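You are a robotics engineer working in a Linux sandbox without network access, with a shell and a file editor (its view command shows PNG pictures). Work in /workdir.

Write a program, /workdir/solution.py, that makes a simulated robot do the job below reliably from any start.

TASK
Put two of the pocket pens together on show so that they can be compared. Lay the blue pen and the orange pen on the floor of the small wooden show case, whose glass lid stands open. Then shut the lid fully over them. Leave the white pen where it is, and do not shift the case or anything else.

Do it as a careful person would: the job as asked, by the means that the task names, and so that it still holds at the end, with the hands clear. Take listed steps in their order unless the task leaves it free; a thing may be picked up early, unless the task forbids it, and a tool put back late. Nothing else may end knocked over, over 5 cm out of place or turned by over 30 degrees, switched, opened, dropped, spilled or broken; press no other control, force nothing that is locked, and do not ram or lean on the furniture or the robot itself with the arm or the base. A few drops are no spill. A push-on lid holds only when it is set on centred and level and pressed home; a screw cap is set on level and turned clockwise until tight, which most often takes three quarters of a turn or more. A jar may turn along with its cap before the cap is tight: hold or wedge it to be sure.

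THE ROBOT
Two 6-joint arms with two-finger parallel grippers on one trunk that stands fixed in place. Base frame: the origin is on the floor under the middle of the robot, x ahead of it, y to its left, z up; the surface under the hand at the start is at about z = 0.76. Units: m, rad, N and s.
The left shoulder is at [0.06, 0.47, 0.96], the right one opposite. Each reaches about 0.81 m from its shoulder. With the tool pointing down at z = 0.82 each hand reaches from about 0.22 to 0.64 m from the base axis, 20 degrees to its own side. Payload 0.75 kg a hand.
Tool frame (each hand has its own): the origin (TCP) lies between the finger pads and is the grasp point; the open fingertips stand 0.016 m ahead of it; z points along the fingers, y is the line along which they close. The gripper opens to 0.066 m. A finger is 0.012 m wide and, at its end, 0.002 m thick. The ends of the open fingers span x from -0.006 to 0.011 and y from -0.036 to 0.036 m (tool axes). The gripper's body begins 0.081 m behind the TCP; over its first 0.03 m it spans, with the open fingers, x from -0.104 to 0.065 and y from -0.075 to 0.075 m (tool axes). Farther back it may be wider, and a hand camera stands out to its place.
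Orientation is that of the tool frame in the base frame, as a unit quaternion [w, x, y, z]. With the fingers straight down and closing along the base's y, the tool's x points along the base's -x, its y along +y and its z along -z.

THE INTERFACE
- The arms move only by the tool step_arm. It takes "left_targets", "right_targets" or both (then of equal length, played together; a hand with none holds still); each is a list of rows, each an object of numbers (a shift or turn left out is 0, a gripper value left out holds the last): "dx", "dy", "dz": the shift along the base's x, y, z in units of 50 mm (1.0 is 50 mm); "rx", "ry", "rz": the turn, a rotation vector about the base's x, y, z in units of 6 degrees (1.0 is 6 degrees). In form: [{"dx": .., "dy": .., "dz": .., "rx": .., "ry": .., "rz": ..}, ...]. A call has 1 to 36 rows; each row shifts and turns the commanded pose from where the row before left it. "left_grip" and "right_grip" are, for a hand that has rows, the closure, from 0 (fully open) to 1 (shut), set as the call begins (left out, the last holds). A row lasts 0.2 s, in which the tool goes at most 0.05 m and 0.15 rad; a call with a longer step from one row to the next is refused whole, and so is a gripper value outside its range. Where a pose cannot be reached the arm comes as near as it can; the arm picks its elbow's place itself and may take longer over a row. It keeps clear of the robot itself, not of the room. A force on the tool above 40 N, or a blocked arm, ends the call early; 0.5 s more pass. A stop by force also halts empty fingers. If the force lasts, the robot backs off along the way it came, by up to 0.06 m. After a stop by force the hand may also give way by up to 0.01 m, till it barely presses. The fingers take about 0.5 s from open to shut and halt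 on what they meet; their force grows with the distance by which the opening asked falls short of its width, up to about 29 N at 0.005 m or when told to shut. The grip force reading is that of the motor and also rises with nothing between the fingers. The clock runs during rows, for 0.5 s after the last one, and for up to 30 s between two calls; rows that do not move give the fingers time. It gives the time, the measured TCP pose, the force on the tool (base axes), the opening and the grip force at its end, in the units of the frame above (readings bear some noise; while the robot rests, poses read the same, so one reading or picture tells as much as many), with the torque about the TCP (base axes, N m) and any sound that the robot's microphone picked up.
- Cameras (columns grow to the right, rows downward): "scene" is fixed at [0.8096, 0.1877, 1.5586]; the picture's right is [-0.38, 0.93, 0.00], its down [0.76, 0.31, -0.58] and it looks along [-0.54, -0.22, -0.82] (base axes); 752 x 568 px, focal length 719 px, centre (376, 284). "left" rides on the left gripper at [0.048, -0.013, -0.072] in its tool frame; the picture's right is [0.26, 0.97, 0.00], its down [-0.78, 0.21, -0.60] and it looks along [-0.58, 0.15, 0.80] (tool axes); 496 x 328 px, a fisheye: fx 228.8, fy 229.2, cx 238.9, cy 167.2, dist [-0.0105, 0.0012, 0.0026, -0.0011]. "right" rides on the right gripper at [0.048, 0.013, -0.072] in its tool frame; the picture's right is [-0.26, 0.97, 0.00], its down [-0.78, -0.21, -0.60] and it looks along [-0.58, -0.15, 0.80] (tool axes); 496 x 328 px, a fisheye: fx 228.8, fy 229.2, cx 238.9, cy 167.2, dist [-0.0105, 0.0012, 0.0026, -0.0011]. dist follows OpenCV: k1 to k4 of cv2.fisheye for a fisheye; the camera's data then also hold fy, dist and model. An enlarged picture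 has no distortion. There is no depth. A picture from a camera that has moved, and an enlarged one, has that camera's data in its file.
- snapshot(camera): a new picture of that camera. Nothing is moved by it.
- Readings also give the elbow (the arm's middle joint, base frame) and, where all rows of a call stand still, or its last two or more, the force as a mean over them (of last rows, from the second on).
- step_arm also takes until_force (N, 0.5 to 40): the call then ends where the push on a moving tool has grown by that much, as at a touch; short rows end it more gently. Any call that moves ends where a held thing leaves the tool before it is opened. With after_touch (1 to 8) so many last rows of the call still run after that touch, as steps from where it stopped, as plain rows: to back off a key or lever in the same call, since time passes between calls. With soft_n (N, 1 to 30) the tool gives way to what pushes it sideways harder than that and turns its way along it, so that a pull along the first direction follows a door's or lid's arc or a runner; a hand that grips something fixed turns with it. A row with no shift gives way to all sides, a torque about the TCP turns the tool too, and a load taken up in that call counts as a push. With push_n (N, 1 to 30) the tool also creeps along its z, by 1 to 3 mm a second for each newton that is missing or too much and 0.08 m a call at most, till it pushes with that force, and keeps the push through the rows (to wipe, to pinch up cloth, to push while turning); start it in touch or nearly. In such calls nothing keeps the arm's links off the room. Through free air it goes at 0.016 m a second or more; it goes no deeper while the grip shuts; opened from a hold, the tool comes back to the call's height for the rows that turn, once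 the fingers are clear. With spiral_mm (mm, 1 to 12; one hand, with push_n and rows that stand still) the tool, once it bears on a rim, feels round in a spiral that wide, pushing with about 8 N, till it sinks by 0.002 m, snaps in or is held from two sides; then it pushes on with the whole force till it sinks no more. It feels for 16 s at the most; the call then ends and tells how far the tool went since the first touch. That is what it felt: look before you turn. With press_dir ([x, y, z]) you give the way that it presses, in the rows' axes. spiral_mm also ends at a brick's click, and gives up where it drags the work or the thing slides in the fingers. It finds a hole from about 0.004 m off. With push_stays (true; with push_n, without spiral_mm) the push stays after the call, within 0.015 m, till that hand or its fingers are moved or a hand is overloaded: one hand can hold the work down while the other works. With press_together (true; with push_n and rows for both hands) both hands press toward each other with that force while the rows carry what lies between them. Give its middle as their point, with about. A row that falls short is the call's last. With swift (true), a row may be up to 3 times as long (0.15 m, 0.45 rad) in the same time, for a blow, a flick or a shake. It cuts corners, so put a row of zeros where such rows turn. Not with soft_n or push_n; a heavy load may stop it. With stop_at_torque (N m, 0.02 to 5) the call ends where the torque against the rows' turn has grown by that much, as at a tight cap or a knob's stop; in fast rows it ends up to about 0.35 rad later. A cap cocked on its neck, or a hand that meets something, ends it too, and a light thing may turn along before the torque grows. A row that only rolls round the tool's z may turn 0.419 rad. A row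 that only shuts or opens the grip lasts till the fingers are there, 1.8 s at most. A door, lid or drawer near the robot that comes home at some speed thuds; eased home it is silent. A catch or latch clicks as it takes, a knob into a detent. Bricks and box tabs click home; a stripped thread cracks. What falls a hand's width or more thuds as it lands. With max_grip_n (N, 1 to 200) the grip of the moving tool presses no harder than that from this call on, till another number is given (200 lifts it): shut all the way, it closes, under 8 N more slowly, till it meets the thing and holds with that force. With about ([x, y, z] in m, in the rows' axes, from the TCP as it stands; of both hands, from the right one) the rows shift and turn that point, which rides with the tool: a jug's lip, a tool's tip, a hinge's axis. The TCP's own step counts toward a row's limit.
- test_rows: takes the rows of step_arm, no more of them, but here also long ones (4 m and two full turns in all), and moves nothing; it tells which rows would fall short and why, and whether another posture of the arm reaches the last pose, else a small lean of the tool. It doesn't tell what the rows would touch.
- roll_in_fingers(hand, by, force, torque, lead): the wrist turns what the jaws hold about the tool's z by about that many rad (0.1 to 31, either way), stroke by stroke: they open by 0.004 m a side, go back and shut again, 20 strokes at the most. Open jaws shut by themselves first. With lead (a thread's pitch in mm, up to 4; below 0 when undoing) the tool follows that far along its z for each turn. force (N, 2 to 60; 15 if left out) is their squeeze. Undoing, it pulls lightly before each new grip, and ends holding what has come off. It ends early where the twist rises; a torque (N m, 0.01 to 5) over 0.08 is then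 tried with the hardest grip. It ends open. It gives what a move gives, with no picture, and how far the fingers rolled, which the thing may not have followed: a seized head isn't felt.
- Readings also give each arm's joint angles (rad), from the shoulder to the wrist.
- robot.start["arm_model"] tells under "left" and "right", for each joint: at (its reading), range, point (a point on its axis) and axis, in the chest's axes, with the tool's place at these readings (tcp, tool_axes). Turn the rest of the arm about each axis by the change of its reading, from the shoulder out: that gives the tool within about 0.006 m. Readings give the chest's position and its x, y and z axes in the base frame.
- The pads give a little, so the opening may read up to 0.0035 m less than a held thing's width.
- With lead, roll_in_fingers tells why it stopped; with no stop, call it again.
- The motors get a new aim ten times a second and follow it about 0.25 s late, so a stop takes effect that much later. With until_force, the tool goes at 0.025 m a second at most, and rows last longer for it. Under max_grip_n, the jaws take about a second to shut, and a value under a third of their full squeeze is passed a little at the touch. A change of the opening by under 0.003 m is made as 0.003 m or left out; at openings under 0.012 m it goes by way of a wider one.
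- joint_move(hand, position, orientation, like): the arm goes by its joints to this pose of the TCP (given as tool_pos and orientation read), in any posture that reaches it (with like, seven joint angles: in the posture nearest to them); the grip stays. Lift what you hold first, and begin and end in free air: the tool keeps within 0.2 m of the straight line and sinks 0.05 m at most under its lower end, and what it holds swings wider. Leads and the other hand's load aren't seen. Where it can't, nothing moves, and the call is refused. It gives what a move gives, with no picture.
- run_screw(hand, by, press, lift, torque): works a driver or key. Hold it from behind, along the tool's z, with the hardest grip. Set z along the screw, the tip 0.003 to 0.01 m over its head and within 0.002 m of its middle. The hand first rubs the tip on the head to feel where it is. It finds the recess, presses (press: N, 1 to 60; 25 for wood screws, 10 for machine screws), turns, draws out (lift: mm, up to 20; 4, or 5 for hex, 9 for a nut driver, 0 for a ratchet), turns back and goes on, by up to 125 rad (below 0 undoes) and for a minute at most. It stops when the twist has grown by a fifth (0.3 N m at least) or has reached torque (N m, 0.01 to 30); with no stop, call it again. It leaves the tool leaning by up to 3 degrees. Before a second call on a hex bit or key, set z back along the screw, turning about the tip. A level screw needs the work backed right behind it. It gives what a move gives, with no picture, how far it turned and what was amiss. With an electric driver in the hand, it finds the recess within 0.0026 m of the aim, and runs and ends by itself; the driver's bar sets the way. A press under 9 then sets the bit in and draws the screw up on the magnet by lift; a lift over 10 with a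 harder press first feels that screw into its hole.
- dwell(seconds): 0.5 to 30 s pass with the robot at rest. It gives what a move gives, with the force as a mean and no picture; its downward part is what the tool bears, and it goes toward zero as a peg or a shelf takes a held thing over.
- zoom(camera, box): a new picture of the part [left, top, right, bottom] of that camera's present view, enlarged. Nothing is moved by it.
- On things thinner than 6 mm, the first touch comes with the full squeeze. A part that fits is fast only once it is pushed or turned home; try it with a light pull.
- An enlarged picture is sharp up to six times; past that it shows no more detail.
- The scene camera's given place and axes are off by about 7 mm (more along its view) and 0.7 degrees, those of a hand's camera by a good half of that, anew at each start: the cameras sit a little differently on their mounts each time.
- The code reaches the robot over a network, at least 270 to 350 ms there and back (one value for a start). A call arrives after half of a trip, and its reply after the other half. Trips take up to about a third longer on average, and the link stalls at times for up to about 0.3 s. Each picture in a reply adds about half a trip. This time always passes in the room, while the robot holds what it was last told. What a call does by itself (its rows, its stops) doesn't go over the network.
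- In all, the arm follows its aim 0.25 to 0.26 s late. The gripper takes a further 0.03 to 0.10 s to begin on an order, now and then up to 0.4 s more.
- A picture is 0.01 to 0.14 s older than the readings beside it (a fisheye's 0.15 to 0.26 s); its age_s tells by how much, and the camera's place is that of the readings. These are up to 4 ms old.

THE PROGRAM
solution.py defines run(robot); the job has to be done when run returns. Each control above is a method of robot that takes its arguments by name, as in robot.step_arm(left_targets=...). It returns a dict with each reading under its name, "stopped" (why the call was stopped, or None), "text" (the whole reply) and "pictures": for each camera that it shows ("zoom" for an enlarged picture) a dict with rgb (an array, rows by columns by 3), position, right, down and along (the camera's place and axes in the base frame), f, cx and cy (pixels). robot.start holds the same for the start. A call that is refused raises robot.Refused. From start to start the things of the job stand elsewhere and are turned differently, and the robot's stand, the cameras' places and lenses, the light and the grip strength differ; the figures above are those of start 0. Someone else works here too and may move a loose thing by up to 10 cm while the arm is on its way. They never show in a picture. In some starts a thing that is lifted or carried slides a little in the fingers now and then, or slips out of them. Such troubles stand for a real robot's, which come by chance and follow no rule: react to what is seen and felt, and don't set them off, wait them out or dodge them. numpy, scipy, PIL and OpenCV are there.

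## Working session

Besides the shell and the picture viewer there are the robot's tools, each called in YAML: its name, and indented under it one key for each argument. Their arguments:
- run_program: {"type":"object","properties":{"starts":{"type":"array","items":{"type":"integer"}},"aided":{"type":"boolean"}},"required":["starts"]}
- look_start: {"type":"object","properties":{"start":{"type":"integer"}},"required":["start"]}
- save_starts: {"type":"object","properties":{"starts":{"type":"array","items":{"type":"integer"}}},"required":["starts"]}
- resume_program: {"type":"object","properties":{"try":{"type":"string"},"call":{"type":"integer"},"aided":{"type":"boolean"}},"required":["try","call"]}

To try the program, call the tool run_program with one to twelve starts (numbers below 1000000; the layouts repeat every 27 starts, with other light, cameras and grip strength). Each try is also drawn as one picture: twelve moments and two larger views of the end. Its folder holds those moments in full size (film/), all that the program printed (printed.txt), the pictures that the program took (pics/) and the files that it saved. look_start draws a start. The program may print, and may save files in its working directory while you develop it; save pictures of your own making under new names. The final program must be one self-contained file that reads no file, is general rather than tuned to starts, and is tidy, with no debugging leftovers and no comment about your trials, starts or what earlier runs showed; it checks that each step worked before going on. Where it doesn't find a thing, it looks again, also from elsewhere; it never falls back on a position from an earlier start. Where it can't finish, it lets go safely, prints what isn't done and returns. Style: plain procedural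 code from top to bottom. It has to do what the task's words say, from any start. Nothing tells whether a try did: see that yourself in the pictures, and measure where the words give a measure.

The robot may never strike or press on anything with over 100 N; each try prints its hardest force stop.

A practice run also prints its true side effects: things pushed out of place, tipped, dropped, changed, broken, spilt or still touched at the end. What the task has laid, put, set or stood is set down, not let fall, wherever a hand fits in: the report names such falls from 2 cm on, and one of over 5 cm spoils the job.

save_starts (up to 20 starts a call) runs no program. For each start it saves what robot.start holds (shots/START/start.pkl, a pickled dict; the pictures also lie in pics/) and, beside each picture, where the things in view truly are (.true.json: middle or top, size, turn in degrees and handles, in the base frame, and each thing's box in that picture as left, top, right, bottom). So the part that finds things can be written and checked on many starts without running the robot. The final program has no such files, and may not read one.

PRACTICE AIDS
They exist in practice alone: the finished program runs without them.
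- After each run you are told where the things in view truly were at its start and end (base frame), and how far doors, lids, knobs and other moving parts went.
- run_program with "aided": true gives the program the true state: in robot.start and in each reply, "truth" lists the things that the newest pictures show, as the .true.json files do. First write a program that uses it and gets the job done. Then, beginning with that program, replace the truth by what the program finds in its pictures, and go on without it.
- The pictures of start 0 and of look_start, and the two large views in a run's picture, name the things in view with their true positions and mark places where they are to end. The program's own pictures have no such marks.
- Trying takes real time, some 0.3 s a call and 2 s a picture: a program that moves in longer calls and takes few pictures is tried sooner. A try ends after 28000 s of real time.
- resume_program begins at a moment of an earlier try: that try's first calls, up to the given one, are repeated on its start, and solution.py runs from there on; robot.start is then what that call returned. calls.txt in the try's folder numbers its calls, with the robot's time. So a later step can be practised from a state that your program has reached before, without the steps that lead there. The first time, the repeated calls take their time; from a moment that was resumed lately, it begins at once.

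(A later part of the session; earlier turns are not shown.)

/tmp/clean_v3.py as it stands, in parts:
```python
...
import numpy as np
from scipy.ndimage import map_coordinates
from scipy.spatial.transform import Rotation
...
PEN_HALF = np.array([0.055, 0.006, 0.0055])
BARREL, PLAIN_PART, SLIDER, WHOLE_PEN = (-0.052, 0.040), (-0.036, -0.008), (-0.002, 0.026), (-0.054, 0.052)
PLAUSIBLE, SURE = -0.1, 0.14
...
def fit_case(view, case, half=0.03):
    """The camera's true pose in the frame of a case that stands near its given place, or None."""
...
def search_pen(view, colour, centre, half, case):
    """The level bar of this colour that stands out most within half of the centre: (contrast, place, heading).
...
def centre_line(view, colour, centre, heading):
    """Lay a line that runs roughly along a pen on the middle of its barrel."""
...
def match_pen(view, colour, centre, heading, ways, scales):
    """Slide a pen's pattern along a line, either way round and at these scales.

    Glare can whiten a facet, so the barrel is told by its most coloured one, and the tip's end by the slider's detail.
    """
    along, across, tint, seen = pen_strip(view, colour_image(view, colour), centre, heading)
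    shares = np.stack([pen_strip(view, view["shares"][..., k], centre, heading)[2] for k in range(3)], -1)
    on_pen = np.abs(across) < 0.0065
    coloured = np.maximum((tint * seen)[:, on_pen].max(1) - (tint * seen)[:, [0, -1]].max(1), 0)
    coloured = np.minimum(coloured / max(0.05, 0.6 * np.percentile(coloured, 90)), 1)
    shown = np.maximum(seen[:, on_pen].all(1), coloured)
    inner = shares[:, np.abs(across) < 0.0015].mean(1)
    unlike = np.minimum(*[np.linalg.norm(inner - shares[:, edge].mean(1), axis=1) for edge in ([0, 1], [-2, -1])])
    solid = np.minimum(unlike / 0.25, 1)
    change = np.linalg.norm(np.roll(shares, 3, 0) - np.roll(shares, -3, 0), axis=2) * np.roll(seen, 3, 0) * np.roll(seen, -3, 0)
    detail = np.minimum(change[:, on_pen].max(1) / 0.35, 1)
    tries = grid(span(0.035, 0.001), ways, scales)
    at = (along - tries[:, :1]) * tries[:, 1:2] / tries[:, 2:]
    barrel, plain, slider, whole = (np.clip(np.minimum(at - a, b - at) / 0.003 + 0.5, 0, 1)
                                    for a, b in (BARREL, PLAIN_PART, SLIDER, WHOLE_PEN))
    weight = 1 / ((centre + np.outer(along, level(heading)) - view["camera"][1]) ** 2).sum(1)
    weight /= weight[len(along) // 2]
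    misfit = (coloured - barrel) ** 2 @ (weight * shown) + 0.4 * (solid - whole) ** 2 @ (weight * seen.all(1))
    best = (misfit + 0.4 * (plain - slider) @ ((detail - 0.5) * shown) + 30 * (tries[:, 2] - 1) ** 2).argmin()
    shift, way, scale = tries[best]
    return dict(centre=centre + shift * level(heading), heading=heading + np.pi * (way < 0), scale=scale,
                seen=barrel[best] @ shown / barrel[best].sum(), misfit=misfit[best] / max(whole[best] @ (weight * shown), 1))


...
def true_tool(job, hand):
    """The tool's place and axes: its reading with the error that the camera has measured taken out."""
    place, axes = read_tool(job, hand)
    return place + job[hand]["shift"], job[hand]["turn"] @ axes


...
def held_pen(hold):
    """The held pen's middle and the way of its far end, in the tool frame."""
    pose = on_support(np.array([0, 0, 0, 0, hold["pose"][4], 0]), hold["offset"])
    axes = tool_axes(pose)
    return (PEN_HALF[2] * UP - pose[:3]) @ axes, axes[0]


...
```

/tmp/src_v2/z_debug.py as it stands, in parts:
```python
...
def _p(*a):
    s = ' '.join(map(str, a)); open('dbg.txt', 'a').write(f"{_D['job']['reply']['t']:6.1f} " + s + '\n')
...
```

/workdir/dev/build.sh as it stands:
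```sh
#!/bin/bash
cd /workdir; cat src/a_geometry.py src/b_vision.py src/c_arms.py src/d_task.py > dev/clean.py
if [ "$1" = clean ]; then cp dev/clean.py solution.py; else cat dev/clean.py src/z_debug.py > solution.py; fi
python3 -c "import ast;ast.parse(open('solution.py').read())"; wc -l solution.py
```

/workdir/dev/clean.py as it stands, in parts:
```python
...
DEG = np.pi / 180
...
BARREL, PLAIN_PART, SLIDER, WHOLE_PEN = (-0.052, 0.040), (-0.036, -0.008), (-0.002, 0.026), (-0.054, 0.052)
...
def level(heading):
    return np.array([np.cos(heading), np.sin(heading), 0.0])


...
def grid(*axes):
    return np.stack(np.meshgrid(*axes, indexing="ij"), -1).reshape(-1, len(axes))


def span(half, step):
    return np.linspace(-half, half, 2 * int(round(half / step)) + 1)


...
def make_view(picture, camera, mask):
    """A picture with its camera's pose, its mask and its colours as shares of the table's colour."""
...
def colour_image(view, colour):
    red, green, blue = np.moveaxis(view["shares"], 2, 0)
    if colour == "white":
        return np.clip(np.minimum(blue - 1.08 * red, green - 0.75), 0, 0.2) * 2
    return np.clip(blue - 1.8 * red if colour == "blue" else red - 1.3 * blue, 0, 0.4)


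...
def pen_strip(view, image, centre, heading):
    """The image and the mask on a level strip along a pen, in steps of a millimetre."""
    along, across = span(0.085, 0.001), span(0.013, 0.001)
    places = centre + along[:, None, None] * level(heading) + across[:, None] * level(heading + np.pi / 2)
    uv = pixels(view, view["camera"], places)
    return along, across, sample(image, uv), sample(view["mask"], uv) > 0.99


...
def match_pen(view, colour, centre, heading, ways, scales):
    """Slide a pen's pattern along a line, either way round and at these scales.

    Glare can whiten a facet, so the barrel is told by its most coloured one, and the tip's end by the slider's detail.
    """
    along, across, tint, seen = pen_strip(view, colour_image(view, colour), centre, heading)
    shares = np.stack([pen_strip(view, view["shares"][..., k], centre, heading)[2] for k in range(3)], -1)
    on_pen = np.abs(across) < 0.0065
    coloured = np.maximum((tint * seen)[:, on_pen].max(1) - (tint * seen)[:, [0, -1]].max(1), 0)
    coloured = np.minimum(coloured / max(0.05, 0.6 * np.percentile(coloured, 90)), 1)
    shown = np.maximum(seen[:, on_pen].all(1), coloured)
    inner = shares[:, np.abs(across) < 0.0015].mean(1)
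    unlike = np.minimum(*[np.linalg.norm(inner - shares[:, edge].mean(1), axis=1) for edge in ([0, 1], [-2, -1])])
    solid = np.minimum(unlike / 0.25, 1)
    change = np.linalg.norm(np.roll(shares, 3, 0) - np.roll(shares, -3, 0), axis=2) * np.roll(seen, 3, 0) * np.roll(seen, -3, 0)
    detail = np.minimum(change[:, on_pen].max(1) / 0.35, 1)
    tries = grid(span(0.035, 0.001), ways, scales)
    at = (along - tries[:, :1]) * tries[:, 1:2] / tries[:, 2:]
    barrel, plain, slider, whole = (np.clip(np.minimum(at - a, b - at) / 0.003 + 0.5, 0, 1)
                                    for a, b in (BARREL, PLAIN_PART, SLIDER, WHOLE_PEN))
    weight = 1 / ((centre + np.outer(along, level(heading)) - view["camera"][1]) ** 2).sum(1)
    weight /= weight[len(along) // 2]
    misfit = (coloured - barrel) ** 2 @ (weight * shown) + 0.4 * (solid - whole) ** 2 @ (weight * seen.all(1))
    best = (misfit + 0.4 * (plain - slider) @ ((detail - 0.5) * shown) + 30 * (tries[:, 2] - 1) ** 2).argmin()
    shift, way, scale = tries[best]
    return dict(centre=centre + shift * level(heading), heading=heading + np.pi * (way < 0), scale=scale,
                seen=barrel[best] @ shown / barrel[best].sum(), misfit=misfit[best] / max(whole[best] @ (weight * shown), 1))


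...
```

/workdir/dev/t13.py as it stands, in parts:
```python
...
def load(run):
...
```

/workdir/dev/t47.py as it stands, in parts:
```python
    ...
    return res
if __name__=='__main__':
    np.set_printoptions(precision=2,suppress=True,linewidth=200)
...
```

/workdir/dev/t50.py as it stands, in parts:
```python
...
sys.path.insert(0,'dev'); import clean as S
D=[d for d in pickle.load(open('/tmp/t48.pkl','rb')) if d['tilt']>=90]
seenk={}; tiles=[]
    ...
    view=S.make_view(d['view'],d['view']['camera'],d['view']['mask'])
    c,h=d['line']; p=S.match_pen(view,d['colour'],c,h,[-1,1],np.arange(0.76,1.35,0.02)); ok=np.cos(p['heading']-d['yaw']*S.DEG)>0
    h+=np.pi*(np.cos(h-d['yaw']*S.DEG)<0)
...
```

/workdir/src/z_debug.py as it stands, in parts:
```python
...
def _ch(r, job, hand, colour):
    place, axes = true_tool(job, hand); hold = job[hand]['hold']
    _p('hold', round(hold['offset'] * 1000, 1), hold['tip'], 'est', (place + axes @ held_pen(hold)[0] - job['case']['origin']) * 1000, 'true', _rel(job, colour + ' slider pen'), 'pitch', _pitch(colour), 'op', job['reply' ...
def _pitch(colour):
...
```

View /workdir/dev/m1.png

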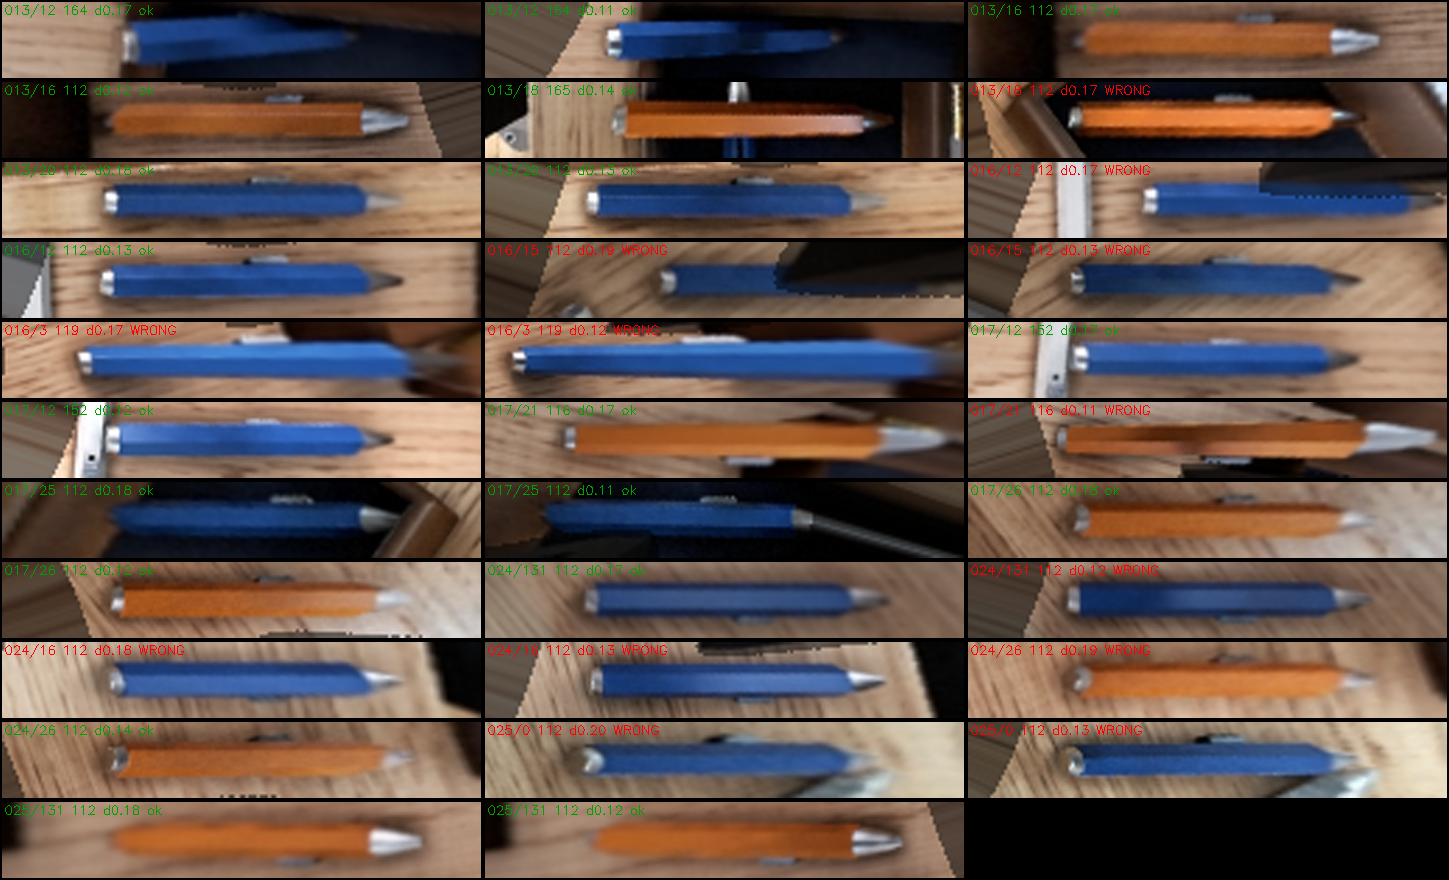

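```bash
cd /workdir && cat > dev/t51.py <<'E'
import sys,pickle,numpy as np,inspect,itertools
sys.path.insert(0,'dev'); import clean as S
D=[d for d in pickle.load(open('/tmp/t48.pkl','rb')) if d['true'][2]<0.7745]
for d in D:
    d['view']=S.make_view(d['view'],d['view']['camera'],d['view']['mask'])
    c,h=d['line']; v=d['view']
    d['strip']=S.pen_strip(v,S.colour_image(v,d['colour']),c,h); d['sh']=np.stack([S.pen_strip(v,v['shares'][...,k],c,h)[2] for k in range(3)],-1)
src=inspect.getsource(S.match_pen)
src=src.replace('pen_strip(view, colour_image(view, colour), centre, heading)','view["_s"]').replace('np.stack([pen_strip(view, view["shares"][..., k], centre, heading)[2] for k in range(3)], -1)','view["_sh"]')
def run(label,*subs):
    s=src
    for a,b in subs: assert a in s,a; s=s.replace(a,b)
    ns=dict(vars(S)); exec(s,ns); R=[]
    for d in D:
        p=ns['match_pen'](dict(d['view'],_s=d['strip'],_sh=d['sh']),d['colour'],*d['line'],[-1,1],np.arange(0.76,1.35,0.04))
        R.append((d['tilt'],d['d']<0.14,np.cos(p['heading']-d['yaw']*S.DEG)>0))
    R=np.array(R); o=''
    for lo,hi in((0,90),(90,140),(140,181)):
        for near in(0,1):
            m=(R[:,0]>=lo)&(R[:,0]<hi)&(R[:,1]==near); o+=f' {int((1-R[m,2]).sum())}/{m.sum()}'
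    print(label.ljust(28),o,flush=True); return R
if __name__=='__main__':
    run('base')
    for w in(0.0085,0.0105,0.0135): run(f'band {w}',('change[:, on_pen]',f'change[:, np.abs(across) < {w}]'))
    for k in(0.4,0.8): run(f'solid unweighted {k}',('0.4 * (solid - whole) ** 2 @ (weight * seen.all(1))',f'{k} * (solid - whole) ** 2 @ seen.all(1)'))
    for w in(0.0085,0.0105):
      for k in(0.4,0.8): run(f'both {w} {k}',('change[:, on_pen]',f'change[:, np.abs(across) < {w}]'),('0.4 * (solid - whole) ** 2 @ (weight * seen.all(1))',f'{k} * (solid - whole) ** 2 @ seen.all(1)'))
E
python3 dev/t51.py
```

```text
base                          0/208 0/165 13/27 8/21 0/2 0/2
band 0.0085                   1/208 1/165 11/27 6/21 0/2 0/2
band 0.0105                   3/208 2/165 11/27 8/21 0/2 0/2
band 0.0135                   7/208 8/165 14/27 10/21 1/2 1/2
solid unweighted 0.4          0/208 0/165 9/27 8/21 0/2 0/2
solid unweighted 0.8          0/208 0/165 13/27 6/21 0/2 0/2
both 0.0085 0.4               1/208 0/165 6/27 4/21 0/2 0/2
both 0.0085 0.8               1/208 0/165 10/27 5/21 0/2 0/2
both 0.0105 0.4               2/208 0/165 7/27 5/21 0/2 0/2
both 0.0105 0.8               3/208 2/165 9/27 6/21 0/2 0/2
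```

```bash
cd /workdir && cat > dev/t52.py <<'E'
import sys; sys.path.insert(0,'dev')
from t51 import *
from scipy.ndimage import median_filter
S.median_filter=median_filter
CH='np.linalg.norm(np.roll(shares, 3, 0) - np.roll(shares, -3, 0), axis=2) * np.roll(seen, 3, 0) * np.roll(seen, -3, 0)'
UW=('0.4 * (solid - whole) ** 2 @ (weight * seen.all(1))','0.4 * (solid - whole) ** 2 @ seen.all(1)')
for n in(31,45):
  for w in(0.0085,0.0105):
    for t in(0.25,0.4):
      for k in(0.4,1.0):
        run(f'med {n} {w} {t} {k}',(CH,f'np.linalg.norm(shares - median_filter(shares, ({n}, 1, 1)), axis=2) * seen'),('change[:, on_pen].max(1) / 0.35',f'change[:, np.abs(across) < {w}].max(1) / {t}'),('0.4 * (plain - slider)',f'{k} * (plain - slider)'))
E
time python3 dev/t52.py
```

```text
med 31 0.0085 0.25 0.4        1/208 1/165 13/27 7/21 0/2 0/2
med 31 0.0085 0.25 1.0        1/208 0/165 6/27 1/21 0/2 0/2
med 31 0.0085 0.4 0.4         0/208 0/165 13/27 7/21 0/2 0/2
med 31 0.0085 0.4 1.0         0/208 0/165 8/27 3/21 0/2 0/2
med 31 0.0105 0.25 0.4        4/208 3/165 13/27 8/21 0/2 0/2
med 31 0.0105 0.25 1.0        3/208 1/165 6/27 3/21 0/2 0/2
med 31 0.0105 0.4 0.4         4/208 2/165 14/27 8/21 0/2 0/2
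med 31 0.0105 0.4 1.0         1/208 0/165 6/27 4/21 0/2 0/2
med 45 0.0085 0.25 0.4        2/208 0/165 11/27 7/21 0/2 0/2
med 45 0.0085 0.25 1.0        2/208 0/165 5/27 1/21 0/2 0/2
med 45 0.0085 0.4 0.4         0/208 0/165 14/27 8/21 0/2 0/2
med 45 0.0085 0.4 1.0         1/208 0/165 7/27 2/21 0/2 0/2
med 45 0.0105 0.25 0.4        3/208 0/165 12/27 7/21 0/2 0/2
med 45 0.0105 0.25 1.0        3/208 0/165 6/27 4/21 0/2 0/2
med 45 0.0105 0.4 0.4         2/208 0/165 14/27 8/21 0/2 0/2
med 45 0.0105 0.4 1.0         3/208 0/165 6/27 5/21 0/2 0/2
real	2m41.852s
user	1m34.934s
sys	1m2.407s
```

```bash
cd /workdir && cat > dev/t53.py <<'E'
import os; os.environ['OMP_NUM_THREADS']=os.environ['OPENBLAS_NUM_THREADS']='1'
import sys,pickle,numpy as np,itertools
sys.path.insert(0,'dev'); import clean as S
from clean import *
from scipy.ndimage import median_filter
D=[d for d in pickle.load(open('/tmp/t48.pkl','rb')) if d['true'][2]<0.7745]
F=[]
for d in D:
    view=make_view(d['view'],d['view']['camera'],d['view']['mask']); centre,heading=d['line']; colour=d['colour']
    heading+=np.pi*(np.cos(heading-d['yaw']*DEG)<0)
    along, across, tint, seen = pen_strip(view, colour_image(view, colour), centre, heading)
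    shares = np.stack([pen_strip(view, view["shares"][..., k], centre, heading)[2] for k in range(3)], -1)
    on_pen = np.abs(across) < 0.0065
    coloured = np.maximum((tint * seen)[:, on_pen].max(1) - (tint * seen)[:, [0, -1]].max(1), 0)
    coloured = np.minimum(coloured / max(0.05, 0.6 * np.percentile(coloured, 90)), 1)
    shown = np.maximum(seen[:, on_pen].all(1), coloured)
    inner = shares[:, np.abs(across) < 0.0015].mean(1)
    unlike = np.minimum(*[np.linalg.norm(inner - shares[:, edge].mean(1), axis=1) for edge in ([0, 1], [-2, -1])])
    solid = np.minimum(unlike / 0.25, 1)
    tries = grid(span(0.035, 0.001), [-1,1], np.arange(0.76,1.35,0.02))
    at = (along - tries[:, :1]) * tries[:, 1:2] / tries[:, 2:]
    barrel, whole = (np.clip(np.minimum(at - a, b - at) / 0.003 + 0.5, 0, 1) for a, b in (BARREL, WHOLE_PEN))
    weight = 1 / ((centre + np.outer(along, level(heading)) - view["camera"][1]) ** 2).sum(1); weight /= weight[len(along) // 2]
    m=(coloured - barrel) ** 2 @ (weight * shown)+ 30 * (tries[:, 2] - 1) ** 2; s=0.4 * (solid - whole) ** 2 @ (weight * seen.all(1)); su=0.4 * (solid - whole) ** 2 @ seen.all(1)
    idx=[np.where(tries[:,1]==w,m+s,1e9).argmin() for w in(1,-1)]
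    F.append(dict(tilt=d['tilt'],near=d['d']<0.14,name=(d['name'],d['i']),m=m[idx],s=s[idx],su=su[idx],at=at[idx],shown=shown,seen=seen,across=across,shares=shares,
      odd={n:np.linalg.norm(shares-median_filter(shares,(n,1,1)),axis=2)*seen for n in(31,45)},
      change=np.linalg.norm(np.roll(shares, 3, 0) - np.roll(shares, -3, 0), axis=2) * np.roll(seen, 3, 0) * np.roll(seen, -3, 0)))
pickle.dump(F,open('/tmp/t53.pkl','wb'))
E
python3 dev/t53.py; cat > dev/t54.py <<'E'
import pickle,numpy as np,itertools
F=pickle.load(open('/tmp/t53.pkl','rb')); tilt=np.array([f['tilt'] for f in F]); near=np.array([f['near'] for f in F])
def win(at,a,b): return np.clip(np.minimum(at-a,b-at)/0.003+0.5,0,1)
res=[]
for cue,w,t,(a,b) in itertools.product([31,45,'ch'],[0.0075,0.0085,0.0095],[0.25,0.4,0.6],[(-0.002,0.026),(0.002,0.018),(0.004,0.022)]):
    e=[]
    for f in F:
        c=f['change'] if cue=='ch' else f['odd'][cue]
        det=np.minimum(c[:,np.abs(f['across'])<w].max(1)/t,1)
        v=(win(f['at'],-0.012-b,-0.012-a)-win(f['at'],a,b))@(det*f['shown']); e.append((v[1]-v[0],f['m'][1]-f['m'][0],f['s'][1]-f['s'][0],f['su'][1]-f['su'][0]))
    e=np.array(e)
    for k,sk in itertools.product([0.4,1,2,4,100],[2,3]):
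        mg=k*e[:,0]+e[:,1]+e[:,sk]; bad=mg<0
        n=[int(bad[(tilt<90)&~near].sum()),int(bad[(tilt<90)&near].sum()),int(bad[(tilt>=90)&~near].sum()),int(bad[(tilt>=90)&near].sum())]
        res.append((n[0]+6*n[1]+0.5*n[2]+2*n[3],n,cue,w,t,(a,b),k,sk,np.round(np.sort(mg[(tilt<90)&near])[:3]/k,1)))
res.sort(key=lambda r:r[0])
for r in res[:14]: print(r)
E
python3 dev/t54.py
```

```text
(7.5, [4, 0, 7, 0], 31, 0.0075, 0.6, (-0.002, 0.026), 2, 3, array([ 1.1,  1.9, 12.2]))
(8.5, [4, 0, 5, 1], 31, 0.0075, 0.6, (-0.002, 0.026), 4, 3, array([ 1.1,  1.8, 12.3]))
(8.5, [4, 0, 5, 1], 31, 0.0095, 0.25, (-0.002, 0.026), 1, 3, array([1.1, 5. , 8.5]))
(8.5, [4, 0, 5, 1], 45, 0.0075, 0.25, (-0.002, 0.026), 1, 3, array([ 5.8,  9.6, 13.1]))
(8.5, [4, 0, 5, 1], 45, 0.0075, 0.4, (-0.002, 0.026), 1, 3, array([ 4.9, 12.3, 19.9]))
(8.5, [4, 0, 5, 1], 45, 0.0075, 0.6, (-0.002, 0.026), 2, 3, array([ 3.3,  8.2, 18.7]))
(8.5, [4, 0, 5, 1], 45, 0.0085, 0.25, (-0.002, 0.026), 1, 3, array([ 5.2,  9.6, 11.2]))
(8.5, [4, 0, 5, 1], 45, 0.0085, 0.25, (0.002, 0.018), 1, 3, array([4.5, 6.9, 7.6]))
(8.5, [4, 0, 5, 1], 45, 0.0085, 0.4, (-0.002, 0.026), 1, 3, array([ 5.5, 14.6, 18.8]))
(8.5, [4, 0, 5, 1], 45, 0.0085, 0.6, (-0.002, 0.026), 2, 3, array([ 3.7, 15.4, 17.9]))
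(8.5, [4, 0, 5, 1], 45, 0.0095, 0.4, (-0.002, 0.026), 1, 3, array([ 4.3, 14.4, 17.6]))
(9.0, [4, 0, 6, 1], 31, 0.0075, 0.25, (-0.002, 0.026), 1, 3, array([ 1.3,  4.4, 12.2]))
(9.0, [4, 0, 6, 1], 31, 0.0075, 0.25, (-0.002, 0.026), 2, 3, array([ 1.3,  4.2, 11.3]))
(9.0, [4, 0, 6, 1], 31, 0.0075, 0.4, (-0.002, 0.026), 2, 3, array([ 1.7,  2.7, 14.7]))
```

```bash
cd /workdir && cat >> dev/t54.py <<'E'
print('weighted solid')
for r in [r for r in res if r[7]==2][:8]: print(r)
print('base',[r for r in res if r[2:8]==('ch',0.0075,0.4,(-0.002,0.026),0.4,2)])
E
python3 dev/t54.py | tail -10
```

```text
weighted solid
(9.0, [4, 0, 6, 1], 31, 0.0085, 0.4, (-0.002, 0.026), 2, 2, array([ 3.1,  5.8, 10. ]))
(9.0, [4, 0, 6, 1], 31, 0.0095, 0.4, (-0.002, 0.026), 2, 2, array([2. , 8.3, 9. ]))
(10.0, [4, 0, 4, 2], 31, 0.0085, 0.4, (0.002, 0.018), 100, 2, array([1.7, 2.1, 4.8]))
(10.0, [4, 0, 4, 2], 31, 0.0085, 0.6, (0.002, 0.018), 100, 2, array([1.4, 2.6, 4. ]))
(10.0, [4, 0, 4, 2], 31, 0.0095, 0.25, (-0.002, 0.026), 100, 2, array([1.1, 4.7, 8.2]))
(10.0, [4, 0, 4, 2], 31, 0.0095, 0.4, (-0.002, 0.026), 100, 2, array([2.3, 8.9, 9.9]))
(10.0, [4, 0, 4, 2], 31, 0.0095, 0.6, (-0.002, 0.026), 100, 2, array([ 1.5,  6.3, 10.2]))
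(10.5, [4, 0, 5, 2], 31, 0.0075, 0.25, (-0.002, 0.026), 4, 2, array([ 1.2,  4.1, 11.1]))
base [(28.0, [4, 1, 12, 6], 'ch', 0.0075, 0.4, (-0.002, 0.026), 0.4, 2, array([-9.9,  1.2,  5.5]))]
```

```bash
cd /workdir && cp /tmp/clean_v3.py dev/old3.py && python3 - <<'E'
import sys; sys.path.insert(0,'dev'); from ed import *
sub('g','import map_coordinates','import map_coordinates, median_filter')
sub('g','(-0.036, -0.008), (-0.002, 0.026)','(-0.038, -0.010), (-0.002, 0.026)')
sub('v','''    change = np.linalg.norm(np.roll(shares, 3, 0) - np.roll(shares, -3, 0), axis=2) * np.roll(seen, 3, 0) * np.roll(seen, -3, 0)
    detail = np.minimum(change[:, on_pen].max(1) / 0.35, 1)
''','''    odd = np.linalg.norm(shares - median_filter(shares, (31, 1, 1)), axis=2) * seen
    detail = np.minimum(odd[:, np.abs(across) < 0.0085].max(1) / 0.4, 1)
''')
sub('v','''    best = (misfit + 0.4 * (plain - slider) @ ((detail - 0.5) * shown) + 30 * (tries[:, 2] - 1) ** 2).argmin()
''','''    cost = misfit + 30 * (tries[:, 2] - 1) ** 2
    best = min((np.where(tries[:, 1] == way, cost, np.inf).argmin() for way in ways),
               key=lambda k: cost[k] + 2 * (plain[k] - slider[k]) @ (detail * shown))
''')
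sub('v','''    Glare can whiten a facet, so the barrel is told by its most coloured one, and the tip's end by the slider's detail.
''','''    Glare can whiten a facet, so the barrel is told by its most coloured one. The tip's end is told by the slider,
    which shows on top of the barrel or, if the pen has rolled, beside it.
''')
E
dev/build.sh clean; cat > dev/t55.py <<'E'
import os; os.environ['OMP_NUM_THREADS']=os.environ['OPENBLAS_NUM_THREADS']='1'
import sys,pickle,numpy as np,glob
sys.path.insert(0,'dev'); import clean as S, old3 as O
from multiprocessing import Pool
np.set_printoptions(precision=1,suppress=True,linewidth=200)
def one(f):
    name=f.split('/')[1]; out=[]
    for i,v in enumerate(pickle.load(open(f,'rb'))):
        if not v['truth'] or 'show case' not in v['truth'] or not v['case'] or v['tag'][0] not in('look_for_pen','check_hold','go_over_case'): continue
        view=S.make_view(v['view'],v['view']['camera'],v['view']['mask']); case=dict(v['case']); case.setdefault('lid',S.LID_OPEN)
        P={c:(np.array(t['centre'])-[*v['truth']['show case']['centre'][:2],S.TABLE]+case['origin'],t) for c in S.COLOURS for t in [v['truth'].get(c+' slider pen')] if t}
        if not P: continue
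        c=min(P,key=lambda c:np.linalg.norm(P[c][0]-view['camera'][1])); kind=v['tag'][0]
        if kind=='go_over_case':
            if v['tag'][1]!='inspect_case': continue
            f2=S.fit_case(view,case,0.06)
            if f2 is None: continue
            view['camera']=case['axes']@f2[0],case['origin']+case['axes']@f2[1]
            todo=[c for c in P if np.linalg.norm(P[c][0]-case['origin'])<0.05 and P[c][0][2]<0.7745]
        else: todo=[c]
        for c in todo:
            p,t=P[c]; u=S.level(t['yaw']*S.DEG)
            if kind=='check_hold':
                if 'tip' not in v['arm'].get('hold',{}): continue
                hand=v['hand']; hold=v['arm']['hold']; place,axes=S.true_tool({'reply':v['reply'],hand:v['arm']},hand); middle,far=S.held_pen(hold)
                cc,h=place+axes@middle,np.arctan2(axes[1]@far,axes[0]@far)
                r=[M.match_pen(view,c,cc+0.004*S.UP,h,[hold['tip']],[1]) for M in(O,S)]
            else:
                if p[2]>0.7745 or np.linalg.norm(p-view['camera'][1])>0.26: continue
                con,place,h=S.search_pen(view,c,p+0.003*S.UP,(0.03,0.03),case)
                if con<0.06: continue
                cl=S.centre_line(view,c,place,h); r=[M.match_pen(view,c,*cl,[-1,1],np.arange(0.76,1.35,0.02)) for M in(O,S)]
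                if kind=='look_for_pen': kind+='_near' if np.linalg.norm(p-view['camera'][1])<0.14 else '_far'
            out.append((kind,name,i,t.get('tilt',0),[(S.level(x['heading'])@u>0,(x['centre']-p)@u*1000,x['misfit'],x['scale']) for x in r]))
    return out
if __name__=='__main__':
    R=sum(Pool(2).map(one,[f for f in sorted(glob.glob('runs/0*/views.pkl')) if f.split('/')[1]>='013']),[]); pickle.dump(R,open('/tmp/t55.pkl','wb'))
    for kind in sorted({r[0] for r in R}):
        for rolled in(0,1):
            A=np.array([r[4] for r in R if r[0]==kind and (r[3]>=90)==rolled],float)
            if len(A): print(kind.ljust(18),'rolled' if rolled else 'upright',len(A),'wrong',(1-A[:,:,0]).sum(0),'median',np.median(A[:,:,1],0),'rms',np.sqrt((A[:,:,1]**2).mean(0)),'new-old',np.percentile(A[:,1,1]-A[:,0,1],[0,5,50,95,100]))
E
time python3 dev/t55.py
```

```text
1179 solution.py
check_hold         upright 234 wrong [2. 2.] median [0.7 0.7] rms [3.8 3.9] new-old [-2.  0.  0.  1.  2.]
check_hold         rolled 49 wrong [19. 19.] median [-2.6 -2.9] rms [8.5 8.6] new-old [-1.2 -1.   0.   0.6  1. ]
go_over_case       upright 131 wrong [0. 0.] median [-0. -0.] rms [1.9 1.9] new-old [-1. -1.  0.  0.  1.]
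go_over_case       rolled 51 wrong [3. 3.] median [-0.5 -0. ] rms [3.9 2.8] new-old [-22.   -0.5   0.    1.   20. ]
look_for_pen_far   upright 143 wrong [1. 6.] median [1.5 1.1] rms [5.8 6.4] new-old [-20.   -1.    0.    0.9   2. ]
look_for_pen_far   rolled 29 wrong [13.  6.] median [-3.2 -0.6] rms [9.7 6.7] new-old [-1.  -0.6  0.  11.6 12. ]
look_for_pen_near  upright 121 wrong [0. 0.] median [1.3 1.5] rms [4.1 3.9] new-old [-5. -1.  0.  1. 13.]
look_for_pen_near  rolled 23 wrong [9. 1.] median [-1.1  0. ] rms [7.4 4.4] new-old [ 0.   0.   0.  11.9 12. ]
real	1m24.443s
user	2m33.480s
sys	0m9.537s
```

```bash
cd /workdir && python3 - <<'E'
import sys; sys.path.insert(0,'dev'); from ed import *
sub('v','@ (detail * shown))','@ ((detail - 0.4) * shown))')
E
dev/build.sh clean; python3 dev/t55.py; python3 - <<'E'
import pickle,numpy as np
for r in pickle.load(open('/tmp/t55.pkl','rb')):
    if r[3]<90 and abs(r[4][0][1]-r[4][1][1])>3.5: print(r[:4],np.round(np.array(r[4],float),2).tolist())
E
```

```text
1179 solution.py
check_hold         upright 234 wrong [2. 2.] median [0.7 0.7] rms [3.8 3.9] new-old [-2.  0.  0.  1.  2.]
check_hold         rolled 49 wrong [19. 19.] median [-2.6 -2.9] rms [8.5 8.6] new-old [-1.2 -1.   0.   0.6  1. ]
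go_over_case       upright 131 wrong [0. 0.] median [-0. -0.] rms [1.9 1.9] new-old [-1. -1.  0.  0.  1.]
go_over_case       rolled 51 wrong [3. 2.] median [-0.5 -0. ] rms [3.9 2.4] new-old [-11.   -0.5   0.    1.   20. ]
look_for_pen_far   upright 143 wrong [1. 2.] median [1.5 1.2] rms [5.8 6.2] new-old [-20.  -1.   0.   1.   2.]
look_for_pen_far   rolled 29 wrong [13.  5.] median [-3.2 -0.6] rms [9.7 6.3] new-old [-1.  -0.6  0.  12.  18. ]
look_for_pen_near  upright 121 wrong [0. 0.] median [1.3 1.5] rms [4.1 3.9] new-old [-5. -1.  0.  1. 13.]
look_for_pen_near  rolled 23 wrong [9. 1.] median [-1.1  0. ] rms [7.4 4.4] new-old [ 0.   0.   0.  11.9 12. ]
('look_for_pen_near', '017_start3', 6, 0) [[1.0, -16.8, 0.03, 0.76], [1.0, -3.84, 0.03, 1.0]]
('look_for_pen_far', '020_start6', 8, 0) [[1.0, -3.67, 0.15, 1.04], [0.0, -18.01, 0.13, 0.92]]
('look_for_pen_far', '021_start14', 8, 0) [[1.0, -3.05, 0.04, 1.12], [0.0, -23.05, 0.06, 0.96]]
('look_for_pen_near', '021_start9', 9, 0) [[1.0, 1.1, 0.07, 0.94], [1.0, -3.9, 0.06, 1.06]]
```

```bash
cd /workdir && cat > dev/t56.py <<'E'
import sys,json,numpy as np,cv2
sys.path.insert(0,'dev'); import clean as S
def pic(n):
    j=json.load(open(f'runs/026_start154/pics/{n}_right.json')); j['rgb']=cv2.imread(f'runs/026_start154/pics/{n}_right.png')[...,::-1].copy(); return j
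print({k:v for k,v in pic('075').items() if k!='rgb'})
E
python3 dev/t56.py | cut -c1-600
```

```text
{'position': [0.3643, -0.0089, 0.8193], 'right': [0.3633, 0.8787, 0.3099], 'down': [0.3119, -0.4281, 0.8482], 'along': [0.878, -0.2116, -0.4296], 'f': 228.8, 'cx': 238.9, 'cy': 167.2, 'fy': 229.2, 'dist': [-0.0105, 0.0012, 0.0026, -0.0011], 'model': 'fisheye', 'age_s': 0.236}
```

```bash
cd /workdir && python3 - <<'E'
import sys; sys.path.insert(0,'dev'); from ed import *
sub('z',"_p('hold', round(hold['offset'] * 1000, 1),","_p('hold', round(hold['offset'] * 1000, 1), 'seen', round(r, 2),")
E
dev/build.sh
```

```text
1256 solution.py
```

run_program:
  starts: [154,135]
  aided: true

```text
start 154: the program ran to its end; ended at 192 s after 103 calls; force stops 0; side effects: none; picture: runs/027_start154/film.png
truly, at the start (base frame, m): blue slider pen middle [0.472, 0.243, 0.765], turned -80.0 degrees; show case floor top [0.38, 0.112, 0.766], turned -90.0 degrees; orange slider pen middle [0.455, -0.026, 0.765], turned -9.0 degrees; show case lid middle [0.451, 0.112, 0.843], turned to 100.0 degrees (shut 0.0, open 100.0); orange pen thumb slider middle [0.465, -0.027, 0.772], slid to 0.0 (shut 0.0, open 0.008); white pen thumb slider middle [0.388, 0.352, 0.772], slid to 0.0 (shut 0.0, open 0.008); show case middle [0.38, 0.112, 0.773], turned -90.0 degrees; blue pen thumb slider middle [0.474, 0.233, 0.772], slid to 0.0 (shut 0.0, open 0.008); white slider pen middle [0.378, 0.352, 0.765], turned 0.0 degrees; tare key middle [0.576, 0.416, 0.777], slid to -0.0 (shut 0.0, open 0.002); carabiner gate middle [0.556, -0.33, 0.767], turned to -0.0 degrees (shut 0.0, open 32.0); steel carabiner middle [0.569, -0.329, 0.767], turned -82.0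 degrees; scale power key middle [0.58, 0.484, 0.777], slid to -0.0 (shut 0.0, open 0.002)
truly, at the end (base frame, m): blue slider pen middle [0.367, 0.107, 0.771], turned -90.0 degrees; show case floor top [0.379, 0.112, 0.766], turned -90.0 degrees; orange slider pen middle [0.403, 0.121, 0.771], turned 89.0 degrees; show case lid middle [0.378, 0.112, 0.79], turned to -0.0 degrees (shut 0.0, open 100.0); white pen thumb slider middle [0.388, 0.352, 0.772], slid to 0.0 (shut 0.0, open 0.008); white slider pen middle [0.378, 0.352, 0.765], turned 0.0 degrees; capsule cap middle [0.57, -0.397, 0.802], turned -90.0 degrees; pill capsule middle [0.57, -0.397, 0.782], turned -90.0 degrees; orange pen thumb slider middle [0.398, 0.131, 0.775], slid to 0.0 (shut 0.0, open 0.008); steel carabiner middle [0.569, -0.329, 0.767], turned -82.0 degrees; tare key middle [0.576, 0.416, 0.777], slid to -0.0 (shut 0.0, open 0.002); show case middle [0.379, 0.112, 0.773], turned -90.0 degrees; yellow fob light middle [0.567, -0.439, 0.768], turned -29.0 degrees; blue pen thumb slider middle [0.367, 0.097, 0.778], slid to 0.0 (shut 0.0, open 0.008); scale power key middle [0.58, 0.484, 0.777], slid to -0.0 (shut 0.0, open 0.002); felt tray middle [0.615, -0.382, 0.768], turned -90.0 degrees
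truly, parts that move: show case lid turns from 0 (shut) to 100 (open) degrees: 100 at the start, -0 to 100 on the way, -0 at the end; orange pen thumb slider slides from 0 (shut) to 8 (open) mm: 0 at the start, 0 to 0 on the way, 0 at the end; white pen thumb slider slides from 0 (shut) to 8 (open) mm: 0 at the start, 0 to 0 on the way, 0 at the end; blue pen thumb slider slides from 0 (shut) to 8 (open) mm: 0 at the start, 0 to 0 on the way, 0 at the end; tare key slides from 0 (shut) to 2 (open) mm: -0 at the start, -0 to -0 on the way, -0 at the end; carabiner gate turns from 0 (shut) to 32 (open) degrees: -0 at the start, -0 to -0 on the way, -0 at the end; scale power key slides from 0 (shut) to 2 (open) mm: -0 at the start, -0 to -0 on the way, -0 at the end; lifting lever turns from 0 (shut) to 38 (open) degrees: -0 at the start, -0 to -0 on the way, -0 at the end
Both pens lie in the case and its lid is shut.

start 135: the program ran to its end; ended at 269 s after 160 calls; force stops 0; side effects: none; picture: runs/027_start135/film.png
truly, at the start (base frame, m): blue slider pen middle [0.48, 0.213, 0.765], turned 6.0 degrees; show case floor top [0.43, -0.06, 0.766], turned -90.0 degrees; orange slider pen middle [0.464, -0.201, 0.765], turned 125.0 degrees; show case lid middle [0.501, -0.06, 0.843], turned to 100.0 degrees (shut 0.0, open 100.0); white pen thumb slider middle [0.438, 0.18, 0.772], slid to 0.0 (shut 0.0, open 0.008); white slider pen middle [0.428, 0.18, 0.765], turned 0.0 degrees; show case middle [0.43, -0.06, 0.773], turned -90.0 degrees; blue pen thumb slider middle [0.49, 0.214, 0.772], slid to 0.0 (shut 0.0, open 0.008); orange pen thumb slider middle [0.458, -0.192, 0.772], slid to 0.0 (shut 0.0, open 0.008); steel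 carabiner middle [0.619, -0.379, 0.767], turned -82.0 degrees; capsule cap middle [0.62, -0.447, 0.802], turned -90.0 degrees; pill capsule middle [0.62, -0.447, 0.782], turned -90.0 degrees
truly, at the end (base frame, m): blue slider pen middle [0.417, -0.065, 0.771], turned -90.0 degrees; show case floor top [0.43, -0.058, 0.766], turned -90.0 degrees; orange slider pen middle [0.447, -0.046, 0.772], turned 94.0 degrees; show case lid middle [0.43, -0.058, 0.79], turned to -0.0 degrees (shut 0.0, open 100.0); white slider pen middle [0.428, 0.18, 0.765], turned 0.0 degrees; white pen thumb slider middle [0.438, 0.18, 0.772], slid to 0.0 (shut 0.0, open 0.008); capsule cap middle [0.62, -0.447, 0.802], turned -90.0 degrees; pill capsule middle [0.62, -0.447, 0.782], turned -90.0 degrees; steel carabiner middle [0.619, -0.379, 0.767], turned -82.0 degrees; tare key middle [0.626, 0.366, 0.777], slid to -0.0 (shut 0.0, open 0.002); blue pen thumb slider middle [0.423, -0.075, 0.775], slid to 0.0 (shut 0.0, open 0.008); yellow fob light middle [0.617, -0.489, 0.768], turned -29.0 degrees; show case middle [0.43, -0.058, 0.773], turned -90.0 degrees; felt tray middle [0.665, -0.432, 0.768], turned -90.0 degrees; pocket scale middle [0.672, 0.398, 0.769], turned -93.0 degrees
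truly, parts that move: show case lid turns from 0 (shut) to 100 (open) degrees: 100 at the start, -0 to 100 on the way, -0 at the end; white pen thumb slider slides from 0 (shut) to 8 (open) mm: 0 at the start, 0 to 0 on the way, 0 at the end; blue pen thumb slider slides from 0 (shut) to 8 (open) mm: 0 at the start, 0 to 1.3 on the way, 0 at the end; orange pen thumb slider slides from 0 (shut) to 8 (open) mm: 0 at the start, 0 to 0 on the way, 0 at the end; tare key slides from 0 (shut) to 2 (open) mm: -0 at the start, -0 to -0 on the way, -0 at the end; lifting lever turns from 0 (shut) to 38 (open) degrees: -0 at the start, -0 to -0 on the way, -0 at the end; carabiner gate turns from 0 (shut) to 32 (open) degrees: -0 at the start, -0 to -0 on the way, -0 at the end
Both pens lie in the case and its lid is shut.
```

```bash
cd /workdir && for s in 154 135; do grep " hold \|PRINT\|picked\|perch" runs/027_start$s/dbg.txt | cut -c1-170; echo; done
```

```text
  35.2 picked [464.8 254.7 777.7] [-79.3  30.1  -0. ]
  35.2 hold 6.9 seen 0.68 1.0 est [ 87.2 134.5   5.2] true [ 94. 131.   6. -80.   3.] pitch 0 op 0.011
  37.8 hold 4.9 seen 0.65 1.0 est [ 87.8 135.7  53.3] true [ 94. 130.  55. -80.   3.] pitch 1 op 0.011
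  50.0 hold 3.9 seen 0.69 1.0 est [-20.1   2.7  54.5] true [-14.  -4.  56. -91.   2.] pitch 1 op 0.011
 106.9 picked [438.3 -29.7 783.4] [-8.7 30.  10.8]
 106.9 hold 7.5 seen 0.79 1.0 est [  70.4 -138.5   11.1] true [  75. -135.    7.   -9.   22.] pitch 2 op 0.0097
 109.5 hold 8.5 seen 0.85 1.0 est [  71.6 -136.7   56.6] true [  76. -134.   53.   -9.   21.] pitch 3 op 0.0097
 122.8 hold 10.5 seen 0.82 1.0 est [18.4 -3.7 51.3] true [19.  1. 48. 89. 57.] pitch 4 op 0.0097
 191.5 PRINT Both pens lie in the case and its lid is shut.

  36.5 picked [476.  213.6 779.3] [ 4.7 31.2 -0.2]
  36.5 hold 4.6 seen 0.73 1.0 est [ 49.9 268.6   6.9] true [ 51. 272.   6.   7.   5.] pitch 0 op 0.0108
  39.0 hold 3.6 seen 0.72 1.0 est [ 47.9 269.4  52. ] true [ 49. 272.  52.   6.   5.] pitch 0 op 0.0108
  51.5 hold 1.6 seen 0.75 1.0 est [-20.5   5.2  53.7] true [-20.   0.  52. -90.  33.] pitch 3 op 0.0097
 100.8 picked [ 481.5 -202.7  786.4] [124.3  15.3   0.3]
 100.8 hold 13.0 seen 1.0 1.0 est [  39.  -137.3   14. ] true [  34. -141.    6.  124.    1.] pitch 0 op 0.011
 103.3 hold 13.0 seen 0.92 1.0 est [  40.8 -136.5   58. ] true [  37. -140.   49.  124.   31.] pitch 2 op 0.0099
 109.5 hold -2.0 seen 0.91 1.0 est [ 21.4 -20.3  53.5] true [16.  4. 51. 92. 58.] pitch 2 op 0.0097
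 112.6 hold -2.0 seen 0.91 1.0 est [22.2 -5.4 54.1] true [16. 19. 52. 91. 58.] pitch 4 op 0.0097
 131.6 perch [12.7 59.3 23.5] [12.1 16.5 29. ]
 149.4 picked [442.9  -1.6 796.5] [ 89.4   5.6 -20.3]
 203.4 picked [ 450.3 -252.1  782.9] [91.1 15.  -0.2]
 203.4 hold 9.2 seen 0.95 1.0 est [  15.2 -188.2   10.6] true [  12. -191.    6.   93.   60.] pitch 2 op 0.011
 207.2 hold 9.2 seen 0.93 1.0 est [  15.  -188.1   53.9] true [  12. -192.   48.   92.   60.] pitch 3 op 0.011
 214.6 hold 10.2 seen 0.91 1.0 est [23.6 -3.  54.7] true [19.  4. 56. 92. 86.] pitch 2 op 0.011
 269.3 PRINT Both pens lie in the case and its lid is shut.
```

```bash
cd /workdir && cat > dev/t57.py <<'E'
import sys,pickle,numpy as np,cv2
sys.path.insert(0,'dev'); import clean as S
V=[v for v in pickle.load(open('runs/027_start135/views.pkl','rb')) if v['tag'][0]=='check_hold' and v['hand']=='right'][:3]
cols=[]
for v in V:
    hand=v['hand']; view=S.make_view(v['view'],v['view']['camera'],v['view']['mask']); hold=v['arm']['hold']
    place,axes=S.true_tool({'reply':v['reply'],hand:v['arm']},hand); middle,far=S.held_pen(dict(hold,offset=0.013))
    c,h=place+axes@middle+0.004*S.UP,np.arctan2(axes[1]@far,axes[0]@far)
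    im=np.stack([S.pen_strip(view,view['rgb'][...,k].astype(np.float32),c,h)[2] for k in(2,1,0)],-1); a,b,t,seen=S.pen_strip(view,S.colour_image(view,'orange'),c,h)
    im[~seen]=im[~seen]*0.6+[0,40,0]; t=np.repeat(t[...,None],3,2)*630
    st=cv2.resize(np.vstack([im.transpose(1,0,2),t.transpose(1,0,2)]).astype(np.uint8),(496,160),interpolation=cv2.INTER_NEAREST)
    cols.append(np.vstack([view['rgb'][...,::-1],st]))
cv2.imwrite('dev/m1.png',np.hstack(cols))
E
python3 dev/t57.py
```

```text
(no output)
```

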